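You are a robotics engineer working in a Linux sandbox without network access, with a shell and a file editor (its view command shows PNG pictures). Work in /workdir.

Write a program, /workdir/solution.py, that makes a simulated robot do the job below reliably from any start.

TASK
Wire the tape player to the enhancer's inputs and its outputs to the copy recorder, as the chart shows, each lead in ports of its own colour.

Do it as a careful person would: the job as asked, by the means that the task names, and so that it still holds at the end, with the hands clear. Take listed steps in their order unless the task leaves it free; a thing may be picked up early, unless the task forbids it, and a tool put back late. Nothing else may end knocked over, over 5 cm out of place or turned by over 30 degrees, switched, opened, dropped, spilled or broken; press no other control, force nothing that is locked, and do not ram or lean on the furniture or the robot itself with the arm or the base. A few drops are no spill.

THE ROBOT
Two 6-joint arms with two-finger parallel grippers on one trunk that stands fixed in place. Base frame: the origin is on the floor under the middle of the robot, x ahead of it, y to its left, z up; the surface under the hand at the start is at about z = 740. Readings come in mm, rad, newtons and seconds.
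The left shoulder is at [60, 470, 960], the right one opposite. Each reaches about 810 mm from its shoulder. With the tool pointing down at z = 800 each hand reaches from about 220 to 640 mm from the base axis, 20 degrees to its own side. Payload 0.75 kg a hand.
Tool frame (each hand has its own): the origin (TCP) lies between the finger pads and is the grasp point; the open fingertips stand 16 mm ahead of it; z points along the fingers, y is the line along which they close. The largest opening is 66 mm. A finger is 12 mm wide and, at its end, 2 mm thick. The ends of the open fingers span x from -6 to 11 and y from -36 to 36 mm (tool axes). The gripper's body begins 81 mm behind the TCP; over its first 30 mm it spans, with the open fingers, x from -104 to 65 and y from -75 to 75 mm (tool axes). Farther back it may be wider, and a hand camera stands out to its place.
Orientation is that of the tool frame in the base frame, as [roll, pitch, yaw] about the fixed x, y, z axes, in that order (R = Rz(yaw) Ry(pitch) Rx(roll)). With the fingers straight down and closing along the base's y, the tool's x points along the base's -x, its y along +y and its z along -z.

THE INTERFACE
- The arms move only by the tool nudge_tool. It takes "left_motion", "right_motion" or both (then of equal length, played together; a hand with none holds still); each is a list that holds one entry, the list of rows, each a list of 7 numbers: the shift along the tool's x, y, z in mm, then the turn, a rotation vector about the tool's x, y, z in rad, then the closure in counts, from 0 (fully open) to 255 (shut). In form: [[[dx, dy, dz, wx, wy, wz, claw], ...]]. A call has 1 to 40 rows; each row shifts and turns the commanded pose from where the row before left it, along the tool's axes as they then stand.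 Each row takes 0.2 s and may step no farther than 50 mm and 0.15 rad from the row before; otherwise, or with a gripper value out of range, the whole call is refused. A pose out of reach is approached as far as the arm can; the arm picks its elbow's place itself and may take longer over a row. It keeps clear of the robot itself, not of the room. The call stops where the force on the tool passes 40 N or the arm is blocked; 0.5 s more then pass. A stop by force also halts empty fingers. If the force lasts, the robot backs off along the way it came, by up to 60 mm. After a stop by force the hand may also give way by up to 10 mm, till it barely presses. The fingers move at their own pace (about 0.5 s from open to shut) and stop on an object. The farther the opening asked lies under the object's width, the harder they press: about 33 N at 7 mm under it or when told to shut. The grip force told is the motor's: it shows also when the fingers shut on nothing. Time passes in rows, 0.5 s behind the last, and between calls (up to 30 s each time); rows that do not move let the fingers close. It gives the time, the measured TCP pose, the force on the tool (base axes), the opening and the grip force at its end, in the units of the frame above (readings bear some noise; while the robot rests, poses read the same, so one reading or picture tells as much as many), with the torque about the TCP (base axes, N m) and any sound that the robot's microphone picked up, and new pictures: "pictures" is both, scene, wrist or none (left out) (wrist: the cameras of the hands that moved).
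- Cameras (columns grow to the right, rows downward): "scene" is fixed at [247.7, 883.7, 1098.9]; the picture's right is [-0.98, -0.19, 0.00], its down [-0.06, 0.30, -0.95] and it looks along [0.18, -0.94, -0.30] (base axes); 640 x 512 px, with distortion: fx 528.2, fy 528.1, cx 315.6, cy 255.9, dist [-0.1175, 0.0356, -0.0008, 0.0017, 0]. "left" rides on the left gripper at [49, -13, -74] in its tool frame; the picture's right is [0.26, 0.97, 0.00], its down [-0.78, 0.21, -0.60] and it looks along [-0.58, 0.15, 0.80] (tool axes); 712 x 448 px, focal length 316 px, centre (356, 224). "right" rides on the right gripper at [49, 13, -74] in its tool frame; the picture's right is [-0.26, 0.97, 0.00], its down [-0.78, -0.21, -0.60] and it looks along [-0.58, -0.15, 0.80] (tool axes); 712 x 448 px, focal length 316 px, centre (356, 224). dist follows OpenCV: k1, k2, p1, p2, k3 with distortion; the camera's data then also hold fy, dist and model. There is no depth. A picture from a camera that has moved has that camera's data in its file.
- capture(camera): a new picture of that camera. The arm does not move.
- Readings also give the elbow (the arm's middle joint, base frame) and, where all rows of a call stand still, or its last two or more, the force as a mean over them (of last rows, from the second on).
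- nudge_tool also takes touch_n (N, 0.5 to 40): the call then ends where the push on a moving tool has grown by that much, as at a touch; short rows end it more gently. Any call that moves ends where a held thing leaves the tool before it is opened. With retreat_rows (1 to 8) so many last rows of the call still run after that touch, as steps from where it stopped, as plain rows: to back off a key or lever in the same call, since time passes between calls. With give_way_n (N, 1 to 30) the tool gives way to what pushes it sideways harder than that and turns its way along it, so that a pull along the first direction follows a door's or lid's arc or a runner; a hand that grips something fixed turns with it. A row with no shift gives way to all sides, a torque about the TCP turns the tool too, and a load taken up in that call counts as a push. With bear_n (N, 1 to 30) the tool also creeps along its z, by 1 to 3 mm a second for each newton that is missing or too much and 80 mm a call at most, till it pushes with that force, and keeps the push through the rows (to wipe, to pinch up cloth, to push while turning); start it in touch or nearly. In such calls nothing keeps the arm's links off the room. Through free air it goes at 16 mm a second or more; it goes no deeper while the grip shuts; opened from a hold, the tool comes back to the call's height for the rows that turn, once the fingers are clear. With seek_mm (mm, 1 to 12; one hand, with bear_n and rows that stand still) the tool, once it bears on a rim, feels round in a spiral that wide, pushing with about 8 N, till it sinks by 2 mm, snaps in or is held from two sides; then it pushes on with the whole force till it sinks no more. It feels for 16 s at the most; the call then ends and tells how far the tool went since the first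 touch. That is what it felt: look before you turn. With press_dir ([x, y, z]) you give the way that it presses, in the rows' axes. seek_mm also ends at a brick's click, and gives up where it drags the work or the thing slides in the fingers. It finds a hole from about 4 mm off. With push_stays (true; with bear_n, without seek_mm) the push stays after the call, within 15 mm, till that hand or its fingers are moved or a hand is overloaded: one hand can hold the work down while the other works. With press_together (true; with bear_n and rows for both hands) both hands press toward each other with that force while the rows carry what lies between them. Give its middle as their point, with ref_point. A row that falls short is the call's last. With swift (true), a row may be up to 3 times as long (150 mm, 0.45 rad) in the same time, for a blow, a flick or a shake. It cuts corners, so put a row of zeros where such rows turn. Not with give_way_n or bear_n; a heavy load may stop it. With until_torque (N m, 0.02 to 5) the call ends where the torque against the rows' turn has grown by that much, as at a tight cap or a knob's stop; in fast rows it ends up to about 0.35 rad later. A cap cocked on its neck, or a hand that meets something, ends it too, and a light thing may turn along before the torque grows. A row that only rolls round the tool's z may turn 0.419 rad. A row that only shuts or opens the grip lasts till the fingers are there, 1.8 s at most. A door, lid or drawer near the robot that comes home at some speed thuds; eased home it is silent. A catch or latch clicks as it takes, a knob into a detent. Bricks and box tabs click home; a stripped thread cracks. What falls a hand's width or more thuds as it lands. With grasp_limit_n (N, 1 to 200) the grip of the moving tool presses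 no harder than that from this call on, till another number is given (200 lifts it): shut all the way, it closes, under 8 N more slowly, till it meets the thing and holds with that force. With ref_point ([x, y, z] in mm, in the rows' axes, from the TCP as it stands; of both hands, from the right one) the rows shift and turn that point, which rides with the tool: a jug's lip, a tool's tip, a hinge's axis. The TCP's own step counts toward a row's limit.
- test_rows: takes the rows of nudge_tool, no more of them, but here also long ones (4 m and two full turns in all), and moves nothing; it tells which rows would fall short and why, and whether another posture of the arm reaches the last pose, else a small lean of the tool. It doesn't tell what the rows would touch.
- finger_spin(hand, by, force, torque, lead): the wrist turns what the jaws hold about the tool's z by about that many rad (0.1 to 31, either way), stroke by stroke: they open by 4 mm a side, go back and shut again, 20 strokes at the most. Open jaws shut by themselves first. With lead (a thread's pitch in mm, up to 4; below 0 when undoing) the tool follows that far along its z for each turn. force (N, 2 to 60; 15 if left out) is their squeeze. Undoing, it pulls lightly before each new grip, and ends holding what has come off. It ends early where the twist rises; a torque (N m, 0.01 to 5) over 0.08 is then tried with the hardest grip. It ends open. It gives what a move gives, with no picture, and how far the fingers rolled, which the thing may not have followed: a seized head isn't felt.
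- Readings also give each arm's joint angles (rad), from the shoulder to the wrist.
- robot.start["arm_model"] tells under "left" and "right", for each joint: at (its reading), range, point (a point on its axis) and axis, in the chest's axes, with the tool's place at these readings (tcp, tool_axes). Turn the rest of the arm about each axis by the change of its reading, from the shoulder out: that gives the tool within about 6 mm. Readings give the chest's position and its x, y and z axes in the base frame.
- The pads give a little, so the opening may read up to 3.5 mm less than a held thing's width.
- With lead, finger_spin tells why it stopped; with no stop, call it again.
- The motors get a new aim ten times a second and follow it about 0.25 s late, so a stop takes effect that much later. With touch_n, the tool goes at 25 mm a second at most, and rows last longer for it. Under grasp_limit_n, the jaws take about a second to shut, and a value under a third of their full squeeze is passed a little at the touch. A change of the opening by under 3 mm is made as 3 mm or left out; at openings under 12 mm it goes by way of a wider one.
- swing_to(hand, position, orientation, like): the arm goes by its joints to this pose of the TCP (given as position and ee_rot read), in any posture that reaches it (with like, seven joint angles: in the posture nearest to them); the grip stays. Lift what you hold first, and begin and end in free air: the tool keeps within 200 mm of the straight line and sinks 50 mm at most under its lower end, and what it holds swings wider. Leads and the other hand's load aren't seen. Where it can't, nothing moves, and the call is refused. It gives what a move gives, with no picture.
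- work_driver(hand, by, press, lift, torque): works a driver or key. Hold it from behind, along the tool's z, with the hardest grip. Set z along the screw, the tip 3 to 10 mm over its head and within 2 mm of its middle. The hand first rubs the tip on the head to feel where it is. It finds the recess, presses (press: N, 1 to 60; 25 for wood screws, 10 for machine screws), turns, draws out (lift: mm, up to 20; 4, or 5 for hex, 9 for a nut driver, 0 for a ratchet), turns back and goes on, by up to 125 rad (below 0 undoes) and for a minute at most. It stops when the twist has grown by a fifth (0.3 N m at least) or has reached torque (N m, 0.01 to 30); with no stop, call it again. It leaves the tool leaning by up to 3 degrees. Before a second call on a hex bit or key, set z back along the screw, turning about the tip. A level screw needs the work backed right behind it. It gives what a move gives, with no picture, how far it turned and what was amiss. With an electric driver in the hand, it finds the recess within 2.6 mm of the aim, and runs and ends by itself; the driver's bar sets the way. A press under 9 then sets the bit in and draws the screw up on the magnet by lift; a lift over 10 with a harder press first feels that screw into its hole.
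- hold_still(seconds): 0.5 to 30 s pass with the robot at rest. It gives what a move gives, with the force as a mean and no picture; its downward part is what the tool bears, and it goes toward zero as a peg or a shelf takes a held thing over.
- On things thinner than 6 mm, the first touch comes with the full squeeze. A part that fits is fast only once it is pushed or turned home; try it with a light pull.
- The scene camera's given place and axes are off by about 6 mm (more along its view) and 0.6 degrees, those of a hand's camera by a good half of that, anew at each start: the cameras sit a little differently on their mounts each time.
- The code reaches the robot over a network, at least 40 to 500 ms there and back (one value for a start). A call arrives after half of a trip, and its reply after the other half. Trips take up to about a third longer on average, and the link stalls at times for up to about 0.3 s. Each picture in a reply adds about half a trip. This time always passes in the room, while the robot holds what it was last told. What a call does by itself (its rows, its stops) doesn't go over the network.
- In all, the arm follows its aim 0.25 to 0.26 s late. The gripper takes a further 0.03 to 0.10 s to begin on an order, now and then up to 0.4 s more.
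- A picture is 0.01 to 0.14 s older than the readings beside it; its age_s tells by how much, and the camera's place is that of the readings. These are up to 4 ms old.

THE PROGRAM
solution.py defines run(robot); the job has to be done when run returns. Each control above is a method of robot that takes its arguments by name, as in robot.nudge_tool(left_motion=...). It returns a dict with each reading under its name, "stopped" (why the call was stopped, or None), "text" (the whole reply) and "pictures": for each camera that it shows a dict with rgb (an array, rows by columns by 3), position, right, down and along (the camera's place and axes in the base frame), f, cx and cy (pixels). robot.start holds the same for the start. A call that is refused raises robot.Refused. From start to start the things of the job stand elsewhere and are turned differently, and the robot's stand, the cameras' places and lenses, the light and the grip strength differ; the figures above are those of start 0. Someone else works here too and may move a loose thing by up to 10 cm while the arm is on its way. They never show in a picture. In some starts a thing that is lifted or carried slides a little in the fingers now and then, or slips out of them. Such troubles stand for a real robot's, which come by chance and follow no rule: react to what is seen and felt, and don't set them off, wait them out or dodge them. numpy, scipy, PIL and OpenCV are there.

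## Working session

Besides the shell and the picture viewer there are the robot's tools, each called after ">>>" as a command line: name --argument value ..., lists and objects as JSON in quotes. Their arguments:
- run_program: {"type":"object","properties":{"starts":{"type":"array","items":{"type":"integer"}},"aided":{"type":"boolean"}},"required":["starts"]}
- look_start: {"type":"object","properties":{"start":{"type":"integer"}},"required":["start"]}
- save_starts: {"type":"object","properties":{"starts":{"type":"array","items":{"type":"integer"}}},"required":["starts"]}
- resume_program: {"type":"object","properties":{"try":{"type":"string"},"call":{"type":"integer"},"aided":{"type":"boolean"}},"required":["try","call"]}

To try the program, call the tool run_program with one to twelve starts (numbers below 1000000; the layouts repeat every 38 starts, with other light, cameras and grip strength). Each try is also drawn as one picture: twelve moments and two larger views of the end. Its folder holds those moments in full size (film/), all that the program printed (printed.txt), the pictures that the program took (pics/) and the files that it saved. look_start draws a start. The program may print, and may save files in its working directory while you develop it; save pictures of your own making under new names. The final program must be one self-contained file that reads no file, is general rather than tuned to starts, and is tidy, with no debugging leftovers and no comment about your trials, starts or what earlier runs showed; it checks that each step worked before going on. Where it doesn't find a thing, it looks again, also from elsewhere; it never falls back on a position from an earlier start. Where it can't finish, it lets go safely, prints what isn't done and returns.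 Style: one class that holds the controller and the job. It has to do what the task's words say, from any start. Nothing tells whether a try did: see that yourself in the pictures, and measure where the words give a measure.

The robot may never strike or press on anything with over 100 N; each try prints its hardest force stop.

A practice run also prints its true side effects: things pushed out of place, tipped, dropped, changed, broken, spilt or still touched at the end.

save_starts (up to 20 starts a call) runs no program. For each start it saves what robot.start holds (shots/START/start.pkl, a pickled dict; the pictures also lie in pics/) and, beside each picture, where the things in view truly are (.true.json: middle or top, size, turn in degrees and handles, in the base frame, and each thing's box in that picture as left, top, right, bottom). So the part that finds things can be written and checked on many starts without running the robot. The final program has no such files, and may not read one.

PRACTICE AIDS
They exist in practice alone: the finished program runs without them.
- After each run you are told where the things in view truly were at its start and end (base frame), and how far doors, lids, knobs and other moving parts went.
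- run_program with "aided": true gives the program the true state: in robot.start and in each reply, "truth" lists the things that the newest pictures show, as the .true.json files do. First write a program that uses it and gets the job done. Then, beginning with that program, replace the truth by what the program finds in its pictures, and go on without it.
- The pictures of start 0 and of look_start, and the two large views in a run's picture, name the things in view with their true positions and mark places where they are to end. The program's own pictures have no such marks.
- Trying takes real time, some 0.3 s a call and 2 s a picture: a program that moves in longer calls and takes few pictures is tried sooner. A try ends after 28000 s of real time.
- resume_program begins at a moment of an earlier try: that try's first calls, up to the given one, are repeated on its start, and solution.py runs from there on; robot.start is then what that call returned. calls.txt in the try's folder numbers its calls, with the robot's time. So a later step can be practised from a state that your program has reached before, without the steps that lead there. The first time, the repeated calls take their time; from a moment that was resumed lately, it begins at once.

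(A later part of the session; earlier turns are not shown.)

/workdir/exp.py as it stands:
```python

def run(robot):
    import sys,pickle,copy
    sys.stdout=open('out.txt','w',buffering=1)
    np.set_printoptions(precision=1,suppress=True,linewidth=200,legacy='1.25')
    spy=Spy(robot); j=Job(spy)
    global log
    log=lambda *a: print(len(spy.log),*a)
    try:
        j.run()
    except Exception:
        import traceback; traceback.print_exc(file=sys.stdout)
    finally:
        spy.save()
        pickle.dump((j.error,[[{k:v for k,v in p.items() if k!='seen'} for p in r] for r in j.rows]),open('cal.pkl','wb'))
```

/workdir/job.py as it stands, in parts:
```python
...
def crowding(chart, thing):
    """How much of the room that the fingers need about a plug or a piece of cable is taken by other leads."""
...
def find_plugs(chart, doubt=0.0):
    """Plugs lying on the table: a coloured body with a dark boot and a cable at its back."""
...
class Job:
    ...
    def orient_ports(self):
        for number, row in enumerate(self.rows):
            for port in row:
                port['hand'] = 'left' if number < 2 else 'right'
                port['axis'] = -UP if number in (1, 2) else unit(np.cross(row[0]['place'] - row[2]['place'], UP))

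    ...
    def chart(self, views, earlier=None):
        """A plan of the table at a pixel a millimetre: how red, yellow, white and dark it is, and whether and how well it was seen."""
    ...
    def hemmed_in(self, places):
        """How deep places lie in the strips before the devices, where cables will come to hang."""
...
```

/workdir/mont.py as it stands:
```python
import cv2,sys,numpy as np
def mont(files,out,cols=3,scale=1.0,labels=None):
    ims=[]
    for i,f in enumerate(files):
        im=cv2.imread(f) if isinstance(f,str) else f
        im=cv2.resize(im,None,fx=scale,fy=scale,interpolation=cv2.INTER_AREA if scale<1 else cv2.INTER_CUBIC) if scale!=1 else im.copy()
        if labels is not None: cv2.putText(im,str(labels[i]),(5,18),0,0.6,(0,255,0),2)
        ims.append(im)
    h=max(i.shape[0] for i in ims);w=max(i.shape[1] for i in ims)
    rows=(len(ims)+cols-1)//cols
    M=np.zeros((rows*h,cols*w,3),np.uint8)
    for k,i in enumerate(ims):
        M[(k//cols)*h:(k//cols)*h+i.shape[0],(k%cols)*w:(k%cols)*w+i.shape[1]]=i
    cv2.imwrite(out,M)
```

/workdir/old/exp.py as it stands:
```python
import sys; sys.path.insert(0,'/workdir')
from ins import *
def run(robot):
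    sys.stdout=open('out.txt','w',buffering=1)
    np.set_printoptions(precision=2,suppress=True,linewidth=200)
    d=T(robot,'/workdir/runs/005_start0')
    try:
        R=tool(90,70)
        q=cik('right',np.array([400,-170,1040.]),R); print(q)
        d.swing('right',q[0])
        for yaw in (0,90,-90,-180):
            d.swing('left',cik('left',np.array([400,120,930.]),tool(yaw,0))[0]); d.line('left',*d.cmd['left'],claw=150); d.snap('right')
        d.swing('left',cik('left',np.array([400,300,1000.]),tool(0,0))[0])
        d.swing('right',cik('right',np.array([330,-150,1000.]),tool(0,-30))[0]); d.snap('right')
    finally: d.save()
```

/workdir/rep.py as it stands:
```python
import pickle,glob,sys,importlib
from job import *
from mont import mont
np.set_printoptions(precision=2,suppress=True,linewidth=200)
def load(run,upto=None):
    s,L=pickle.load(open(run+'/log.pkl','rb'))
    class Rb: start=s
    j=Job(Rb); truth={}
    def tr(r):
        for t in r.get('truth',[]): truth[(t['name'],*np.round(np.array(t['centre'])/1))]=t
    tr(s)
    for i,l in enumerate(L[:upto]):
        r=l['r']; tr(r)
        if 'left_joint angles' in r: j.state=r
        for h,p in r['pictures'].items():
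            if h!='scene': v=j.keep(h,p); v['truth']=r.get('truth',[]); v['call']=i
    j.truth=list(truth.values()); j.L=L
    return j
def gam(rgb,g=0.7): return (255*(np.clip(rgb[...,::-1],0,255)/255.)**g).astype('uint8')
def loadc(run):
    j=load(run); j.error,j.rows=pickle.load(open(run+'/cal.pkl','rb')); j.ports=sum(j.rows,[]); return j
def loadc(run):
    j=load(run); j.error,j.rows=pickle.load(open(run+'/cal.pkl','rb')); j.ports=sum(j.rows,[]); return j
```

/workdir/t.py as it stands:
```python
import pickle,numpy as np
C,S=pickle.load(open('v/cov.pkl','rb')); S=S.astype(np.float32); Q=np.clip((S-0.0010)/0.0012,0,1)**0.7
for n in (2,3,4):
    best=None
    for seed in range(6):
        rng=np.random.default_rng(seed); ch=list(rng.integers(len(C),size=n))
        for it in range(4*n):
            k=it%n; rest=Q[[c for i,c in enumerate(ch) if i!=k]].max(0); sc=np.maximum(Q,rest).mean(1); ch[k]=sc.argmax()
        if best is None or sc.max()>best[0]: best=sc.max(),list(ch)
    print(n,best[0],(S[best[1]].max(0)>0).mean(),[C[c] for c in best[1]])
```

```bash
cd /workdir && sed -i 's/C=list(itertools.product(.*/C=list(itertools.product((110,160,210,250),(-30,40,110,220,330,400),(15,-15,-45,-70,-90,-110),(-30,-20,-10,0,10),(330,370),(0.1,)))+[(150,40,-90,-5,370,0.1),(115,220,-90,-15,370,0.1),(185,400,-90,-20,370,0.1)]/' cov2.py && timeout 560 python3 cov2.py; cat >> t.py <<'EOF'
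    M=S[best[1]].max(0); print([round(float((m>0).mean()),3) for m in np.array_split(M,16)], [[int(s.max()>0) for s in np.array_split(S[c],16)].count(0) for c in best[1]])
print('old',Q[-3:].max(0).mean(),(S[-3:].max(0)>0).mean())
EOF
python3 t.py
```

```text
156.2138319015503
2 0.83569807 0.8903636220843477 [(160, 330, -70, -30, 370, 0.1), (250, 110, -70, -20, 330, 0.1)]
[0.897, 0.869, 0.933, 0.823, 0.768, 0.886, 0.882, 0.874, 0.877, 0.906, 0.935, 0.899, 0.912, 0.93, 0.93, 0.926] [0, 0]
3 0.94131255 0.987277153852195 [(250, 400, -110, -20, 370, 0.1), (250, 40, -90, -10, 330, 0.1), (110, 220, -70, -20, 330, 0.1)]
[0.981, 0.986, 0.992, 0.987, 0.995, 0.99, 0.982, 0.979, 0.979, 0.992, 0.98, 0.977, 0.992, 0.991, 0.996, 0.995] [0, 0, 0]
4 0.9818278 0.9964658760700542 [(110, 400, -90, -30, 370, 0.1), (250, 330, -90, -30, 370, 0.1), (110, -30, -45, 10, 330, 0.1), (250, -30, -110, 0, 330, 0.1)]
[0.996, 0.995, 1.0, 1.0, 1.0, 0.995, 0.994, 0.99, 0.991, 0.997, 0.999, 0.996, 0.996, 1.0, 0.997, 0.996] [0, 0, 0, 0]
old 0.8545045 0.9150239535066363
```

```bash
cd /workdir && cat > t.py <<'EOF'
from rep import *
import re,job
rows=[]
for run in ('026_start78','026_start60','026_start52','026_start58','026_start77'):
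    j=loadc('runs/'+run); j.orient_ports()
    for p in j.ports: p['filled']=False
    lines=[l.split() for l in open('runs/'+run+'/out.txt')]
    last=None; ch=None; cnt=0
    for w in lines:
        if len(w)>2 and w[1]=='plan': cur=w
        if len(w)>2 and w[1]=='push' and 'snap' in w[-1]:
            side='left' if sum(p['filled'] for p in j.ports)<(5 if run[-2:] in('60','52') else 6) else 'right'
            [p for p in j.ports if p['colour']==cur[3] and (cur[4]=='enh')==bool(p['axis'][2]) and p['hand']==side][0]['filled']=True
        if len(w)>2 and w[1]=='plugs':
            n=int(w[2])
            if last==n-1: ch=j.chart([j.views[n-1]],ch); k='s'
            else: ch=j.chart(j.views[n-3:n]); k='w'
            last=n; cnt+=1
            if cnt>70: break
            if k=='s' and n%3: continue
            for p in find_plugs(ch,0.15):
                rows.append((run[-2:],k,p['colour'][0],*np.round(p['place'][:2]).astype(int).tolist(),round(float(p['score']),2),int(j.hemmed_in(p['place'])),round(float(crowding(ch,p)),2)))
    del j
pickle.dump(rows,open('v/rows.pkl','wb'))
R=np.array([r[5:] for r in rows]); bins=np.arange(0.7,1.35,0.05)
print(bins); print('open',np.histogram(R[R[:,1]<0,0],bins)[0]); print('hem ',np.histogram(R[R[:,1]>=0,0],bins)[0])
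seen=set()
for r in rows:
    key=(r[0],r[2],r[3]//15,r[4]//15)
    if 0.9<r[5]<1.17 and key not in seen: seen.add(key); print(r,end=' ')
EOF
timeout 570 python3 t.py | tr -d "'" | sed 's/, /,/g'
```

```text
[0.7  0.75 0.8  0.85 0.9  0.95 1.   1.05 1.1  1.15 1.2  1.25 1.3  1.35]
open [ 38  40  48  28  24  11  11  18  91 174 186 391   0]
hem  [245 151 106  77  16   5  40  69  31  39  26  46   0]
(78,w,y,402,-270,1.14,17,0.0) (78,w,r,241,73,1.09,-170,0.0) (78,w,y,401,-271,1.11,16,0.0) (78,w,r,241,75,1.07,-168,0.0) (78,w,r,239,77,0.91,-165,0.0) (78,s,r,465,399,0.93,70,0.04) (78,s,r,476,324,1.01,73,0.06) (78,s,y,481,345,1.0,93,0.08) (78,s,r,456,343,0.92,67,0.0) (78,w,y,472,346,0.93,84,0.03) (78,s,r,476,331,0.94,80,0.04) (78,s,r,471,379,0.97,84,0.09) (78,w,w,295,-12,1.08,-105,0.17) (78,w,r,263,60,1.08,-163,0.0) (78,s,r,451,346,0.95,62,0.0) (78,s,r,470,371,0.99,83,0.06) (78,s,r,257,58,1.13,-161,0.0) (78,w,y,316,43,1.1,-124,0.0) (78,w,r,316,13,1.1,-119,0.1) (78,w,y,315,45,1.11,-125,0.0) (78,w,r,285,-5,0.93,-115,0.0) (78,w,y,314,45,1.11,-126,0.0) (60,w,y,523,-134,1.07,33,0.0) (60,w,y,494,-483,1.05,7,0.0) (60,w,y,495,-481,1.04,9,0.0) (60,s,y,494,-479,1.05,11,0.0) (60,s,y,298,-68,1.07,-165,0.0) (60,w,y,300,-70,1.16,-167,0.0) (60,w,r,422,-429,1.16,-27,0.0) (60,w,y,298,-42,1.13,-139,0.0) (60,w,y,299,-27,1.14,-137,0.0) (60,s,w,336,-438,1.15,-113,0.0) (60,s,y,525,-132,1.15,35,0.0) (60,s,r,516,39,0.93,28,0.09) (52,w,r,389,-144,1.16,-72,0.0) (52,w,r,503,-472,1.11,24,0.0) (52,w,y,463,-404,1.09,24,0.0) (52,s,w,323,-505,1.14,-116,0.0) (52,s,y,464,-406,1.05,25,0.0) (52,w,r,390,-144,1.11,-71,0.0) (52,s,r,433,-39,1.16,-43,0.0) (52,w,r,536,8,0.94,51,0.0) (52,w,y,465,-402,1.1,26,0.0) (52,w,y,465,-406,1.06,26,0.0) (52,w,r,524,-377,0.91,85,0.09) (52,w,r,524,-375,0.95,85,0.11) (58,w,y,425,-135,1.12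,-71,0.0) (58,w,y,460,-481,1.07,0,0.0) (58,w,r,313,-44,0.96,-141,0.0) (58,w,r,305,-389,1.16,-139,0.0) (58,s,w,354,-424,1.11,-89,0.0) (58,w,r,314,-46,0.93,-143,0.0) (58,w,y,456,-479,1.07,2,0.0) (58,w,y,424,-136,1.12,-73,0.0) (58,s,w,356,-420,1.13,-88,0.0) (58,w,r,315,-46,0.96,-143,0.0) (58,w,r,320,-99,0.94,-162,0.0) (58,s,w,663,564,0.94,-194,0.0) (58,s,y,500,330,0.91,15,0.06) (58,s,y,497,254,0.92,65,0.01) (77,w,y,489,-167,1.15,5,0.0) (77,w,r,372,-148,1.13,-107,0.0) (77,w,y,464,-516,1.05,-10,0.0) (77,w,y,465,-516,1.06,-10,0.0) (77,w,w,342,-499,1.16,-92,0.0) (77,w,r,407,-503,1.15,-28,0.0) (77,w,r,372,-151,1.13,-107,0.0) (77,w,r,411,-59,1.1,-55,0.06) 
```

```bash
cd /workdir && cat > t2.py <<'EOF'
import re,glob,numpy as np
for b in ('024','026'):
    T={};n={}
    for f in glob.glob(f'runs/{b}*/out.txt'):
        first=True
        for l in open(f):
            if ' plan ' in l: kind='enh' if ' enh ' in l else 'deck'; first=True
            if ' push ' in l:
                tr=[float(x) for x in l.split('), ')[1].split(']')[0].split(',')]
                if first: n.setdefault(kind,[]).append('snap' in l)
                first=False
                if 'snap' in l:
                    for F,d in zip((2,4,7,10,13,16,19,22),tr[:-1]): T.setdefault(F,[]).append(d)
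    print(b,{k:(sum(v),len(v)) for k,v in n.items()})
    print({F:np.sort(v)[:4].tolist() for F,v in T.items() if F>=7})
EOF
python3 t2.py
```

```text
024 {'deck': (57, 73), 'enh': (42, 72)}
{7: [3.2, 4.3, 4.4, 4.4], 10: [6.0, 7.4, 7.5, 7.8], 13: [8.3, 8.3, 8.5, 9.4], 16: [8.8, 9.7, 9.8, 10.3], 19: [12.2]}
026 {'deck': (68, 72), 'enh': (44, 73)}
{7: [3.4, 4.1, 4.6, 4.6], 10: [7.2, 7.6, 7.8, 8.1], 13: [7.9, 8.8, 9.0, 9.4], 16: [8.0, 8.6, 10.5, 10.5], 19: [8.9, 10.5, 12.1, 13.2]}
```

```bash
cd /workdir && wc -l job.py harness.py exp.py && sed -n 1,420p job.py
```

```text
 1202 job.py
   33 harness.py
   15 exp.py
 1250 total
"""Wires the tape player to the enhancer's inputs and the enhancer's outputs to the copy recorder."""
from functools import lru_cache
from itertools import islice, product

import cv2
import numpy as np
from scipy.spatial.transform import Rotation

HANDS = {'left': 1, 'right': -1}
COLOURS = ('red', 'yellow', 'white')
ROWS = ('the player', "the enhancer's inputs", "the enhancer's outputs", 'the recorder')
UP = np.array([0., 0., 1.])

UPPER_ARM, FOREARM, HAND_LENGTH, UPPER_ARM_BEND = 305.9, 300.0, 199.7, 0.1958
SHOULDER = np.array([60., 470., 960.])
JOINTS = [0, 1, 3, 4, 5, 6]
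FLANGE = np.array([[0., 0., 1.], [0., 1., 0.], [-1., 0., 0.]])
PARKED = np.array([0.0, -0.2, 1.7, 0.0, 1.6, 0.0])

TABLE = 740.0
PORT_HEIGHT = 790.0
DISC = 24.5
TIP = 26.0
OVERVIEWS = (((150, 380, -12, 30), (280, 300, -15, 28), (40, 320, -25, 22)),
             ((380, 330, 0, 25), (200, 280, 15, 28), (-20, 340, -45, 20), (100, 300, -10, 10)))
PITCH = 45.0
STIFFNESS = 1000 * np.array([70, 250, 240, 50, 70, 10.4])
OPEN, AJAR, SHUT = 0, 145, 255
BACKLASH = np.radians([0.9, 2.6, 1.9, 1.2, 1.0, 1.2])
LYING = 746.5
CABLE = 400
CHART_CORNER, CHART_SIZE = np.array([120, -700]), (600, 1400)
ERROR_SPREAD = np.r_[np.radians([2.0] * 6), [2.5] * 3, np.radians([0.4] * 3)]


def unit(v):
    return v / np.maximum(np.linalg.norm(v, axis=-1, keepdims=True), 1e-9)


def turn(axis, angle):
    """Rotation matrices about a coordinate axis."""
    angle = np.asarray(angle, float)
    m = np.zeros(angle.shape + (3, 3))
    j, k = (axis + 1) % 3, (axis + 2) % 3
    m[..., axis, axis] = 1
    m[..., j, j] = m[..., k, k] = np.cos(angle)
    m[..., k, j] = np.sin(angle)
    m[..., j, k] = -np.sin(angle)
    return m


def spin(vector):
    return Rotation.from_rotvec(vector).as_matrix()


def basis(z):
    """Axes whose third is z."""
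    x = unit(np.cross([0., 1., 0.], z))
    return np.array([x, np.cross(z, x), z]).T


def box(origin, axes, low, high):
    """A box as its middle, its axes and its half sizes."""
    return origin + axes @ np.add(low, high) / 2, axes, np.subtract(high, low) / 2


def row_frame(row):
    """The middle of a row of ports, and axes that point into its device, to the left and up."""
    across = unit((row[0]['place'] - row[-1]['place']) * [1, 1, 0])
    return (row[0]['place'] + row[-1]['place']) / 2, np.array([np.cross(across, UP), across, UP]).T


def attitude(heading, lean, roll=0.0):
    """Tool axes with the fingers down, leaning toward a heading and rolled about it (degrees)."""
    heading, lean, roll = np.radians([heading, lean, roll])
    return turn(2, heading) @ turn(0, roll) @ turn(1, -lean) @ np.diag([-1., 1., -1.])


def forward(hand, q):
    """Place and axes of the tool at the joint angles q."""
    side, q = HANDS[hand], np.asarray(q)
    pitch = q[..., 1] + q[..., 2] - np.pi / 2
    out = UPPER_ARM * np.sin(q[..., 1] + UPPER_ARM_BEND) + FOREARM * np.cos(pitch)
    up = UPPER_ARM * np.cos(q[..., 1] + UPPER_ARM_BEND) - FOREARM * np.sin(pitch)
    axes = (turn(2, -side * q[..., 0]) @ turn(1, pitch) @ turn(0, -side * q[..., 3])
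            @ turn(1, q[..., 4]) @ turn(0, -side * q[..., 5]) @ FLANGE)
    wrist = np.stack([out * np.cos(q[..., 0]), -side * out * np.sin(q[..., 0]), up], -1)
    return SHOULDER * [1, side, 1] + wrist + HAND_LENGTH * axes[..., 2], axes


def inverse(hand, place, axes):
    """Joint angles for a pose of the tool, elbow up and wrist bent down; None if out of reach."""
    side = HANDS[hand]
    wrist = place - HAND_LENGTH * axes[:, 2] - SHOULDER * [1, side, 1]
    span = np.linalg.norm(wrist)
    if not 150 < span < UPPER_ARM + FOREARM - 4:
        return None
    azimuth = np.arctan2(wrist[1], wrist[0])
    rise = np.arcsin(wrist[2] / span)
    shoulder = np.pi / 2 - rise - UPPER_ARM_BEND - np.arccos(
        (UPPER_ARM ** 2 + span ** 2 - FOREARM ** 2) / (2 * UPPER_ARM * span))
    pitch = np.arccos((FOREARM ** 2 + span ** 2 - UPPER_ARM ** 2) / (2 * FOREARM * span)) - rise
    m = (turn(2, azimuth) @ turn(1, pitch)).T @ axes @ FLANGE.T
    return np.array([-side * azimuth, shoulder, pitch + np.pi / 2 - shoulder,
                     -side * np.arctan2(m[1, 0], -m[2, 0]), np.arccos(np.clip(m[0, 0], -1, 1)),
                     -side * np.arctan2(m[0, 1], m[0, 2])])


def finger_corners(side, opening):
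    """Corners of one finger in the tool frame, at its end, its shoulder and its root."""
    return np.array([[(x, side * (opening / 2 + y), z) for x, y in ((low, 0), (high, 0), (high, thick), (low, thick))]
                     for low, high, thick, z in ((-3, 10, 2, 16), (-25, 30, 27, -45), (-20, 22, 27, -72))], float)


@lru_cache
def hand_shape(side, opening):
    """Points along the edges of the fingers, their rail, the cameras and the wrist, in the tool frame."""
    def block(xs, ys, zs):
        return [[(xs[i], ys[j], z) for i, j in ((0, 0), (1, 0), (1, 1), (0, 1))] for z in zs]

    parts = [finger_corners(1, opening), finger_corners(-1, opening), block((-20, 20), (-76, 76), (-75, -97)),
             block((40, 66), (-13 * side - 12, -13 * side + 12), (-70, -96)),
             block((-115, -40), (-24, 24), (-95, -135)), block((-35, 30), (-30, 30), (-97, -225))]
    points = []
    for rings in map(np.array, parts):
        for starts, ends in ((rings, np.roll(rings, 1, 1)), (rings[:-1], rings[1:])):
            for a, b in zip(starts.reshape(-1, 3), ends.reshape(-1, 3)):
                points.append(np.linspace(a, b, 2 + int(np.linalg.norm(b - a) / 14))[:-1])
    return np.vstack(points)


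def best_of(plans):
    return max(plans, key=lambda plan: plan['rating'], default=None)


def sample(image, pixels):
    """The image's values at fractional pixels."""
    grid = np.asarray(pixels, np.float32).reshape(-1, pixels.shape[-2], 2)
    values = cv2.remap(image, grid, None, cv2.INTER_LINEAR, borderMode=cv2.BORDER_REPLICATE)
    return values.reshape(pixels.shape[:-1] + image.shape[2:])


def find_discs(rgb, focal, centre):
    """The ports' coloured discs in a picture, as (colour, middle over the focal length, distance)."""
    image = rgb.astype(np.float32)
    red = cv2.GaussianBlur(image[..., 0], (0, 0), 0.6)
    angles = np.linspace(0, 2 * np.pi, 40, endpoint=False)
    circle = np.c_[np.cos(angles), np.sin(angles)]
    discs = []
    for level in (45, 60, 80, 105, 135, 170, 210):
        contours, tree = cv2.findContours((red > level).astype(np.uint8), cv2.RETR_CCOMP, cv2.CHAIN_APPROX_NONE)
        for contour, node in zip(contours, tree[0] if contours else []):
            if node[3] >= 0 or not 24 < len(contour) < 420:
                continue
            middle, size, tilt = cv2.fitEllipse(contour)
            middle, size = np.array(middle), np.array(size)
            if not (size.min() > max(6, 0.33 * size.max()) and 11 < size.max() < 130):
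                continue
            shape = turn(2, np.radians(tilt))[:2, :2] * (size / 2 + 0.5)
            radii = np.linalg.norm((contour[:, 0] - middle) @ np.linalg.inv(shape).T, axis=1)
            if radii.std() * np.sqrt(size.prod()) / 2 > 0.45 + 0.006 * size.max():
                continue
            if any(np.linalg.norm(other[1] * focal + centre - middle) < size.min() / 2 for other in discs):
                continue
            rim = circle @ shape.T
            hole, inner, outer, around = (sample(image, middle + np.multiply.outer(k, rim)).reshape(-1, 3)
                                          for k in ([0, 0.08, 0.16], [0.44], [0.84], [1.3]))
            r, g, b = np.median(np.vstack([inner, outer]), 0)
            if (r < 1.5 * np.percentile(around[:, 0], 75) or np.percentile(inner[:, 0], 25) < 0.55 * r
                    or hole[:, 0].min() > 0.85 * r):
                continue
            steps = np.linspace(0.8, 1.25, 19)
            fall = np.clip(-np.diff(sample(red, middle + steps[:, None] * rim[:, None])), 0, None) ** 2 + 1e-6
            edge = fall @ (steps[1:] + steps[:-1]) / 2 / fall.sum(1)
            outline = middle + edge[:, None] * rim - centre
            middle = np.array(cv2.fitEllipse(outline.astype(np.float32))[0]) / focal
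            rays = unit(np.c_[outline, np.full(len(outline), focal)]) @ basis(unit(np.r_[middle, 1]))
            width = max(cv2.fitEllipse((1000 * rays[:, :2] / rays[:, 2:]).astype(np.float32))[1]) / 1000
            colour = 'red' if g < 0.45 * r else 'yellow' if b < 0.45 * g else 'white'
            discs.append((colour, middle, DISC / width))
    return discs


def ramp(x, low, high):
    return np.clip((x - low) / (high - low), 0, 1)


def direction(heading):
    return np.stack([np.cos(heading), np.sin(heading)], -1)


def on_chart(chart, places):
    """The chart's values at places on the table."""
    return sample(chart, (places[..., :2] - CHART_CORNER)[..., ::-1])


def patch(along, across):
    return np.array([(a, b) for a in along for b in across], float)


def around(chart, thing, part):
    """The chart's values on a patch that is laid out along and across a plug or a piece of cable."""
    return on_chart(chart, thing['place'][:2] + part @ turn(2, -thing['heading'])[:2, :2])


def crowding(chart, thing):
    """How much of the room that the fingers need about a plug or a piece of cable is taken by other leads."""
    number, own = COLOURS.index(thing['colour']), 5 if thing['behind'] else 10
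    part = patch(range(-8, 9), range(-15, 16))
    tints = ramp(around(chart, thing, part)[:, :3], 0.4, 0.8)
    tints[np.abs(part[:, 1]) < own, number] = 0
    return tints.max(1).mean()


def find_plugs(chart, doubt=0.0):
    """Plugs lying on the table: a coloured body with a dark boot and a cable at its back."""
    parts = (patch(range(-11, 12, 2), (-4, -2, 0, 2, 4)), patch(range(-12, 13, 3), (-11, -9, 9, 11)),
             patch((16, 18, 20), (-5, -4, 4, 5)), patch((-16, -18, -20), (-6, -5, 5, 6)),
             patch((-17, -19, -21), (-1, 1)), patch((-27, -30, -33), (-3, -1.5, 0, 1.5, 3)))

    def match(number, poses):
        ahead, aside = direction(poses[:, 2:]), direction(poses[:, 2:] + np.pi / 2)
        body, flanks, front, back, boot, cable = (
            on_chart(chart, poses[:, None, :2] + part[:, :1] * ahead + part[:, 1:] * aside) for part in parts)
        filled = np.minimum(1, body[..., number] + 0.7 * (body[..., :3].sum(2) - body[..., number])).mean(1)
        shape = filled - 0.7 * flanks[..., number].mean(1) - 0.25 * (front + back)[..., number].mean(1)
        tail = 0.6 * (boot[..., 3] - boot[..., number]).mean(1) + 0.4 * cable[..., number].reshape(-1, 3, 5).max(2).mean(1)
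        return shape + 0.3 * tail, shape

    plugs = []
    for number, colour in enumerate(COLOURS):
        bulk = cv2.GaussianBlur(chart[..., number], (0, 0), 4)
        for peak in np.argwhere((bulk > 0.5) & (bulk == cv2.dilate(bulk, np.ones((9, 9), np.uint8)))):
            pose = np.r_[peak + CHART_CORNER, 0]
            for shifts, turns in ((np.arange(-8, 9, 2), np.arange(0, 360, 15)), (np.arange(-2, 2.1, 0.5), np.arange(-12, 13, 2))):
                poses = pose + np.stack(np.meshgrid(shifts, shifts, np.radians(turns)), -1).reshape(-1, 3)
                score, shape = match(number, poses)
                best = score.argmax()
                pose = poses[best]
            if shape[best] > 0.65 - doubt and score[best] > 0.85 - doubt:
                near = np.exp((score - score[best]) / 0.01)
                pose = near @ poses / near.sum()
                plugs.append(dict(colour=colour, place=np.r_[pose[:2], LYING], heading=pose[2], behind=0, score=score[best]))
    plugs.sort(key=lambda plug: -plug['score'])
    return [plug for i, plug in enumerate(plugs)
            if all(np.linalg.norm(plug['place'] - better['place']) > 11 for better in plugs[:i])]


def trace(chart, plug):
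    """The course of a plug's cable, as far as it can be seen, in steps of five millimetres."""
    number = COLOURS.index(plug['colour'])
    own = cv2.GaussianBlur(chart[..., number], (0, 0), 1.0)
    hidden = np.maximum(chart[..., :3].sum(2) - chart[..., number], 1 - chart[..., 4])
    gain = np.maximum(1.5 * ramp(own, 0.05, 0.7) - 0.8, 0.6 * np.minimum(hidden, 1) - 0.8).astype(np.float32)
    bends = np.radians([-27, -16, -7, 0, 7, 16, 27])
    headings, scores = np.array([plug['heading'] + np.pi]), np.zeros(1)
    paths = (plug['place'][:2] + 23 * direction(headings))[:, None]
    best = 0, paths[0]
    for _ in range(CABLE // 5):
        headings = (headings[:, None] + bends).ravel()
        paths = np.repeat(paths, len(bends), 0)
        ends = paths[:, -1] + 5 * direction(headings)
        scores = (scores[:, None] - 2 * bends ** 2).ravel() + on_chart(gain, ends)
        scores -= 2 * (np.linalg.norm(paths[:, :-2] - ends[:, None], axis=2) < 5).any(1)
        order = np.argsort(-scores)
        cells = np.c_[ends // 2, headings % (2 * np.pi) // 0.2][order]
        keep = order[np.sort(np.unique(cells, axis=0, return_index=True)[1])[:120]]
        headings, scores, paths = headings[keep], scores[keep], np.concatenate([paths[keep], ends[keep, None]], 1)
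        if scores[0] > best[0]:
            best = scores[0], paths[0]
        elif scores[0] < best[0] - 5:
            break
    return best[1]


def plug_outline(middles, axes):
    """Pieces of a plug's outline as a camera sees them: their middles, their normals away from the colour, their lengths."""
    toward = np.sum(middles * axes, 1, keepdims=True) * axes - middles
    graze = np.arccos(np.minimum(6.5 / np.linalg.norm(toward, axis=1, keepdims=True), 1))
    toward = unit(toward)
    aside = np.cross(axes, toward)
    places, steps = [], []
    for count, along, radius, angle in (
            (8, (-13, 12), (6.5, 6.5), (graze, graze)), (8, (12, -13), (6.5, 6.5), (-graze, -graze)),
            (10, (13, 13), (6.4, 6.4), (graze, -graze)), (5, (-13.6, -13.6), (6.4, 6.4), (2.5, graze)),
            (5, (-13.6, -13.6), (6.4, 6.4), (-graze, -2.5)), (10, (-14, -14), (3.95, 3.95), (-1.7, 1.7)),
            (2, (-14, -18), (3.95, 3.55), (1.7, 1.7)), (2, (-18, -14), (3.55, 3.95), (-1.7, -1.7)),
            (5, (-24.6, -24.6), (1.9, 1.9), (1.5, -1.5))):
        part = np.linspace(0, 1, count + 1)
        along, radius, angle = ((first + part * (last - first))[..., None] for first, last in (along, radius, angle))
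        points = (middles[:, None] + along * axes[:, None]
                  + radius * (np.cos(angle) * toward[:, None] + np.sin(angle) * aside[:, None]))
        points = points[..., :2] / points[..., 2:]
        places.append((points[:, 1:] + points[:, :-1]) / 2)
        steps.append(np.diff(points, axis=1))
    steps = np.hstack(steps)
    return np.hstack(places), unit(steps[..., ::-1] * [-1, 1]), np.linalg.norm(steps, axis=2)


def fit_plug(view, colour, middle, axis, moves, tilts):
    """Fits a plug's outline to a picture, shifting and tilting a guess by multiples of the given vectors."""
    r, g, b = np.moveaxis(view['rgb'].astype(np.float32), 2, 0)
    tint = np.maximum({'red': r - 1.45 * g, 'yellow': g - 1.5 * b, 'white': b}[colour], 0)
    layers = np.dstack([r, g, b, tint])
    random = np.random.default_rng(0)
    mean, spread = np.zeros(len(moves) + len(tilts)), np.eye(len(moves) + len(tilts))
    for width in (3, 2.5, 2, 2, 1.5, 1.5, 1, 1, 1, 1):
        image = cv2.GaussianBlur(layers, (0, 0), 0.6 * width)
        x = random.multivariate_normal(mean, spread, 4000 if width > 2 else 800)
        outline, normals, lengths = plug_outline(middle + x[:, :len(moves)] @ moves, unit(axis + x[:, len(moves):] @ tilts))
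        pixels = outline * view['focal'] + view['centre']
        step = sample(image, pixels - width * normals) - sample(image, pixels + width * normals)
        edges = sum(rise / (np.abs(rise) + 20) for rise in (step[..., 3], np.linalg.norm(step[..., :3], axis=2) / 1.5))
        contrast = (edges * lengths).sum(1) / (lengths.sum(1) + 0.3)
        best = np.argsort(0.004 * (x ** 2).sum(1) - contrast)[:60]
        mean, spread = x[best].mean(0), 1.8 * np.cov(x[best].T)
    return middle + mean[:len(moves)] @ moves, unit(axis + mean[len(moves):] @ tilts), contrast[best].mean()


class Job:
    def __init__(self, robot):
        self.robot = robot
        self.state = robot.start
        self.aim = {hand: None for hand in HANDS}
        self.claw = {hand: 0 for hand in HANDS}
        self.error = {hand: np.zeros(12) for hand in HANDS}
        self.limits, self.given_mount, self.views = {}, {}, []
        self.rows, self.ports, self.laid, self.missed = [], [], [], []
        self.unchecked, self.working, self.source = set(), None, None
        for hand in HANDS:
            self.limits[hand] = np.array(robot.start['arm_model'][hand]['range'])[JOINTS]
            picture = robot.start['pictures'][hand]
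            axes = Rotation.from_euler('xyz', robot.start[hand + '_ee_rot']).as_matrix()
            self.given_mount[hand] = (axes.T @ (np.array(picture['position']) - robot.start[hand + '_position']),
                                      axes.T @ np.array([picture['right'], picture['down'], picture['along']]).T)
            self.keep(hand, picture)

    def order(self, control, **arguments):
        """Gives the robot an order and listens for a plug coming out of its port."""
        reply = getattr(self.robot, control)(**arguments)
        if extra(reply) not in ([], ['taken'], ['heard: snap']):
            log('    !', extra(reply))
        if 'pop' in str(reply.get('heard')):
            self.unchecked.update(HANDS)
        return reply

    def reading(self, hand):
        return np.array(self.state[hand + '_joint angles'])[JOINTS]

    def joints(self, hand):
        return self.reading(hand) + self.error[hand][:6]

    def mount(self, hand, error=None):
        error = self.error[hand] if error is None else error
        place, axes = self.given_mount[hand]
        return place + error[6:9], spin(error[9:]) @ axes

    def keep(self, hand, picture):
        centre = np.array([picture['cx'], picture['cy']])
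        view = dict(hand=hand, reading=self.reading(hand), opening=self.state[hand + '_grip_width'],
                    rgb=picture['rgb'], focal=picture['f'], centre=centre,
                    discs=find_discs(picture['rgb'], picture['f'], centre))
        self.views.append(view)
        return view

    def look(self, hand):
        return self.keep(hand, self.order('capture', camera=hand)['pictures'][hand])

    def camera(self, view):
        hand = view['hand']
        place, axes = forward(hand, view['reading'] + self.error[hand][:6])
        offset, turned = self.mount(hand)
        return place + axes @ offset, axes @ turned

    def solve(self, hand, place, axes):
        """Joint angles for a pose, if it is within the joints' ranges and the wrist is well bent."""
        q = inverse(hand, place, axes)
        if q is None or q[4] < 0.3:
            return None
        low, high = self.limits[hand].T
        reading = q - self.error[hand][:6]
        return q if np.all((reading > low + 0.08) & (reading < high - 0.08)) else None

    def devices(self):
        """The ports of the player, the enhancer and the recorder."""
        return [self.rows[0], self.rows[1] + self.rows[2], self.rows[3]] if self.rows else []

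    def obstacles(self):
        """Boxes about the stand, the devices, the chart and the seated plugs."""
        boxes = [box(np.zeros(3), np.eye(3), (-180, -900, 640), (180, 900, 834))]
        for row in self.devices():
            if len(row) == 3:
                spans = ((0, -119, -90), (255, 119, 44)), ((150, -119, -90), (255, 119, 56))
            else:
                spans = ((-36, -151, -90), (90, 151, 0)), ((42, -125, -90), (80, 125, 18)), ((130, -220, -90), (260, 220, 220))
            boxes += [box(*row_frame(row), *span) for span in spans]
        return boxes + [box(port['place'], basis(-port['axis']), (-7, -7, 0), (7, 7, 45)) for port in self.ports if port['filled']]

    def loops(self):
        """Boxes about the room in which the cables of the seated plugs hang."""
        boxes = []
        for row in self.rows:
            for port in row:
                if port['filled']:
                    outward = HANDS[port['hand']]
                    span = ((-35, 30 * outward - 50, 0), (25, 30 * outward + 50, 95)) if port['axis'][2] else ((-90, -30, -50), (0, 30, 5))
                    boxes.append(box(port['place'], row_frame(row)[1], *span))
        return boxes

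    def clearance(self, hand, q, opening, boxes, held=None):
        """How far the hand, and a plug in it, stays from the boxes and the table at each posture."""
        place, axes = forward(hand, np.atleast_2d(q))
        shape = hand_shape(HANDS[hand], round(opening))
        if held is not None:
            shape = np.vstack([shape, held['middle'] + np.outer([-20, 0, 13, TIP], held['axis'])])
        points = place[:, None] + shape @ axes.transpose(0, 2, 1)
        room = (points[..., 2] - TABLE + 30 * (shape[:, 2] > -10)).min(1)
        for middle, box_axes, half in boxes:
            beyond = np.abs((points - middle) @ box_axes) - half
            room = np.minimum(room, (np.linalg.norm(np.maximum(beyond, 0), axis=2) + np.minimum(beyond.max(2), 0)).min(1))
```

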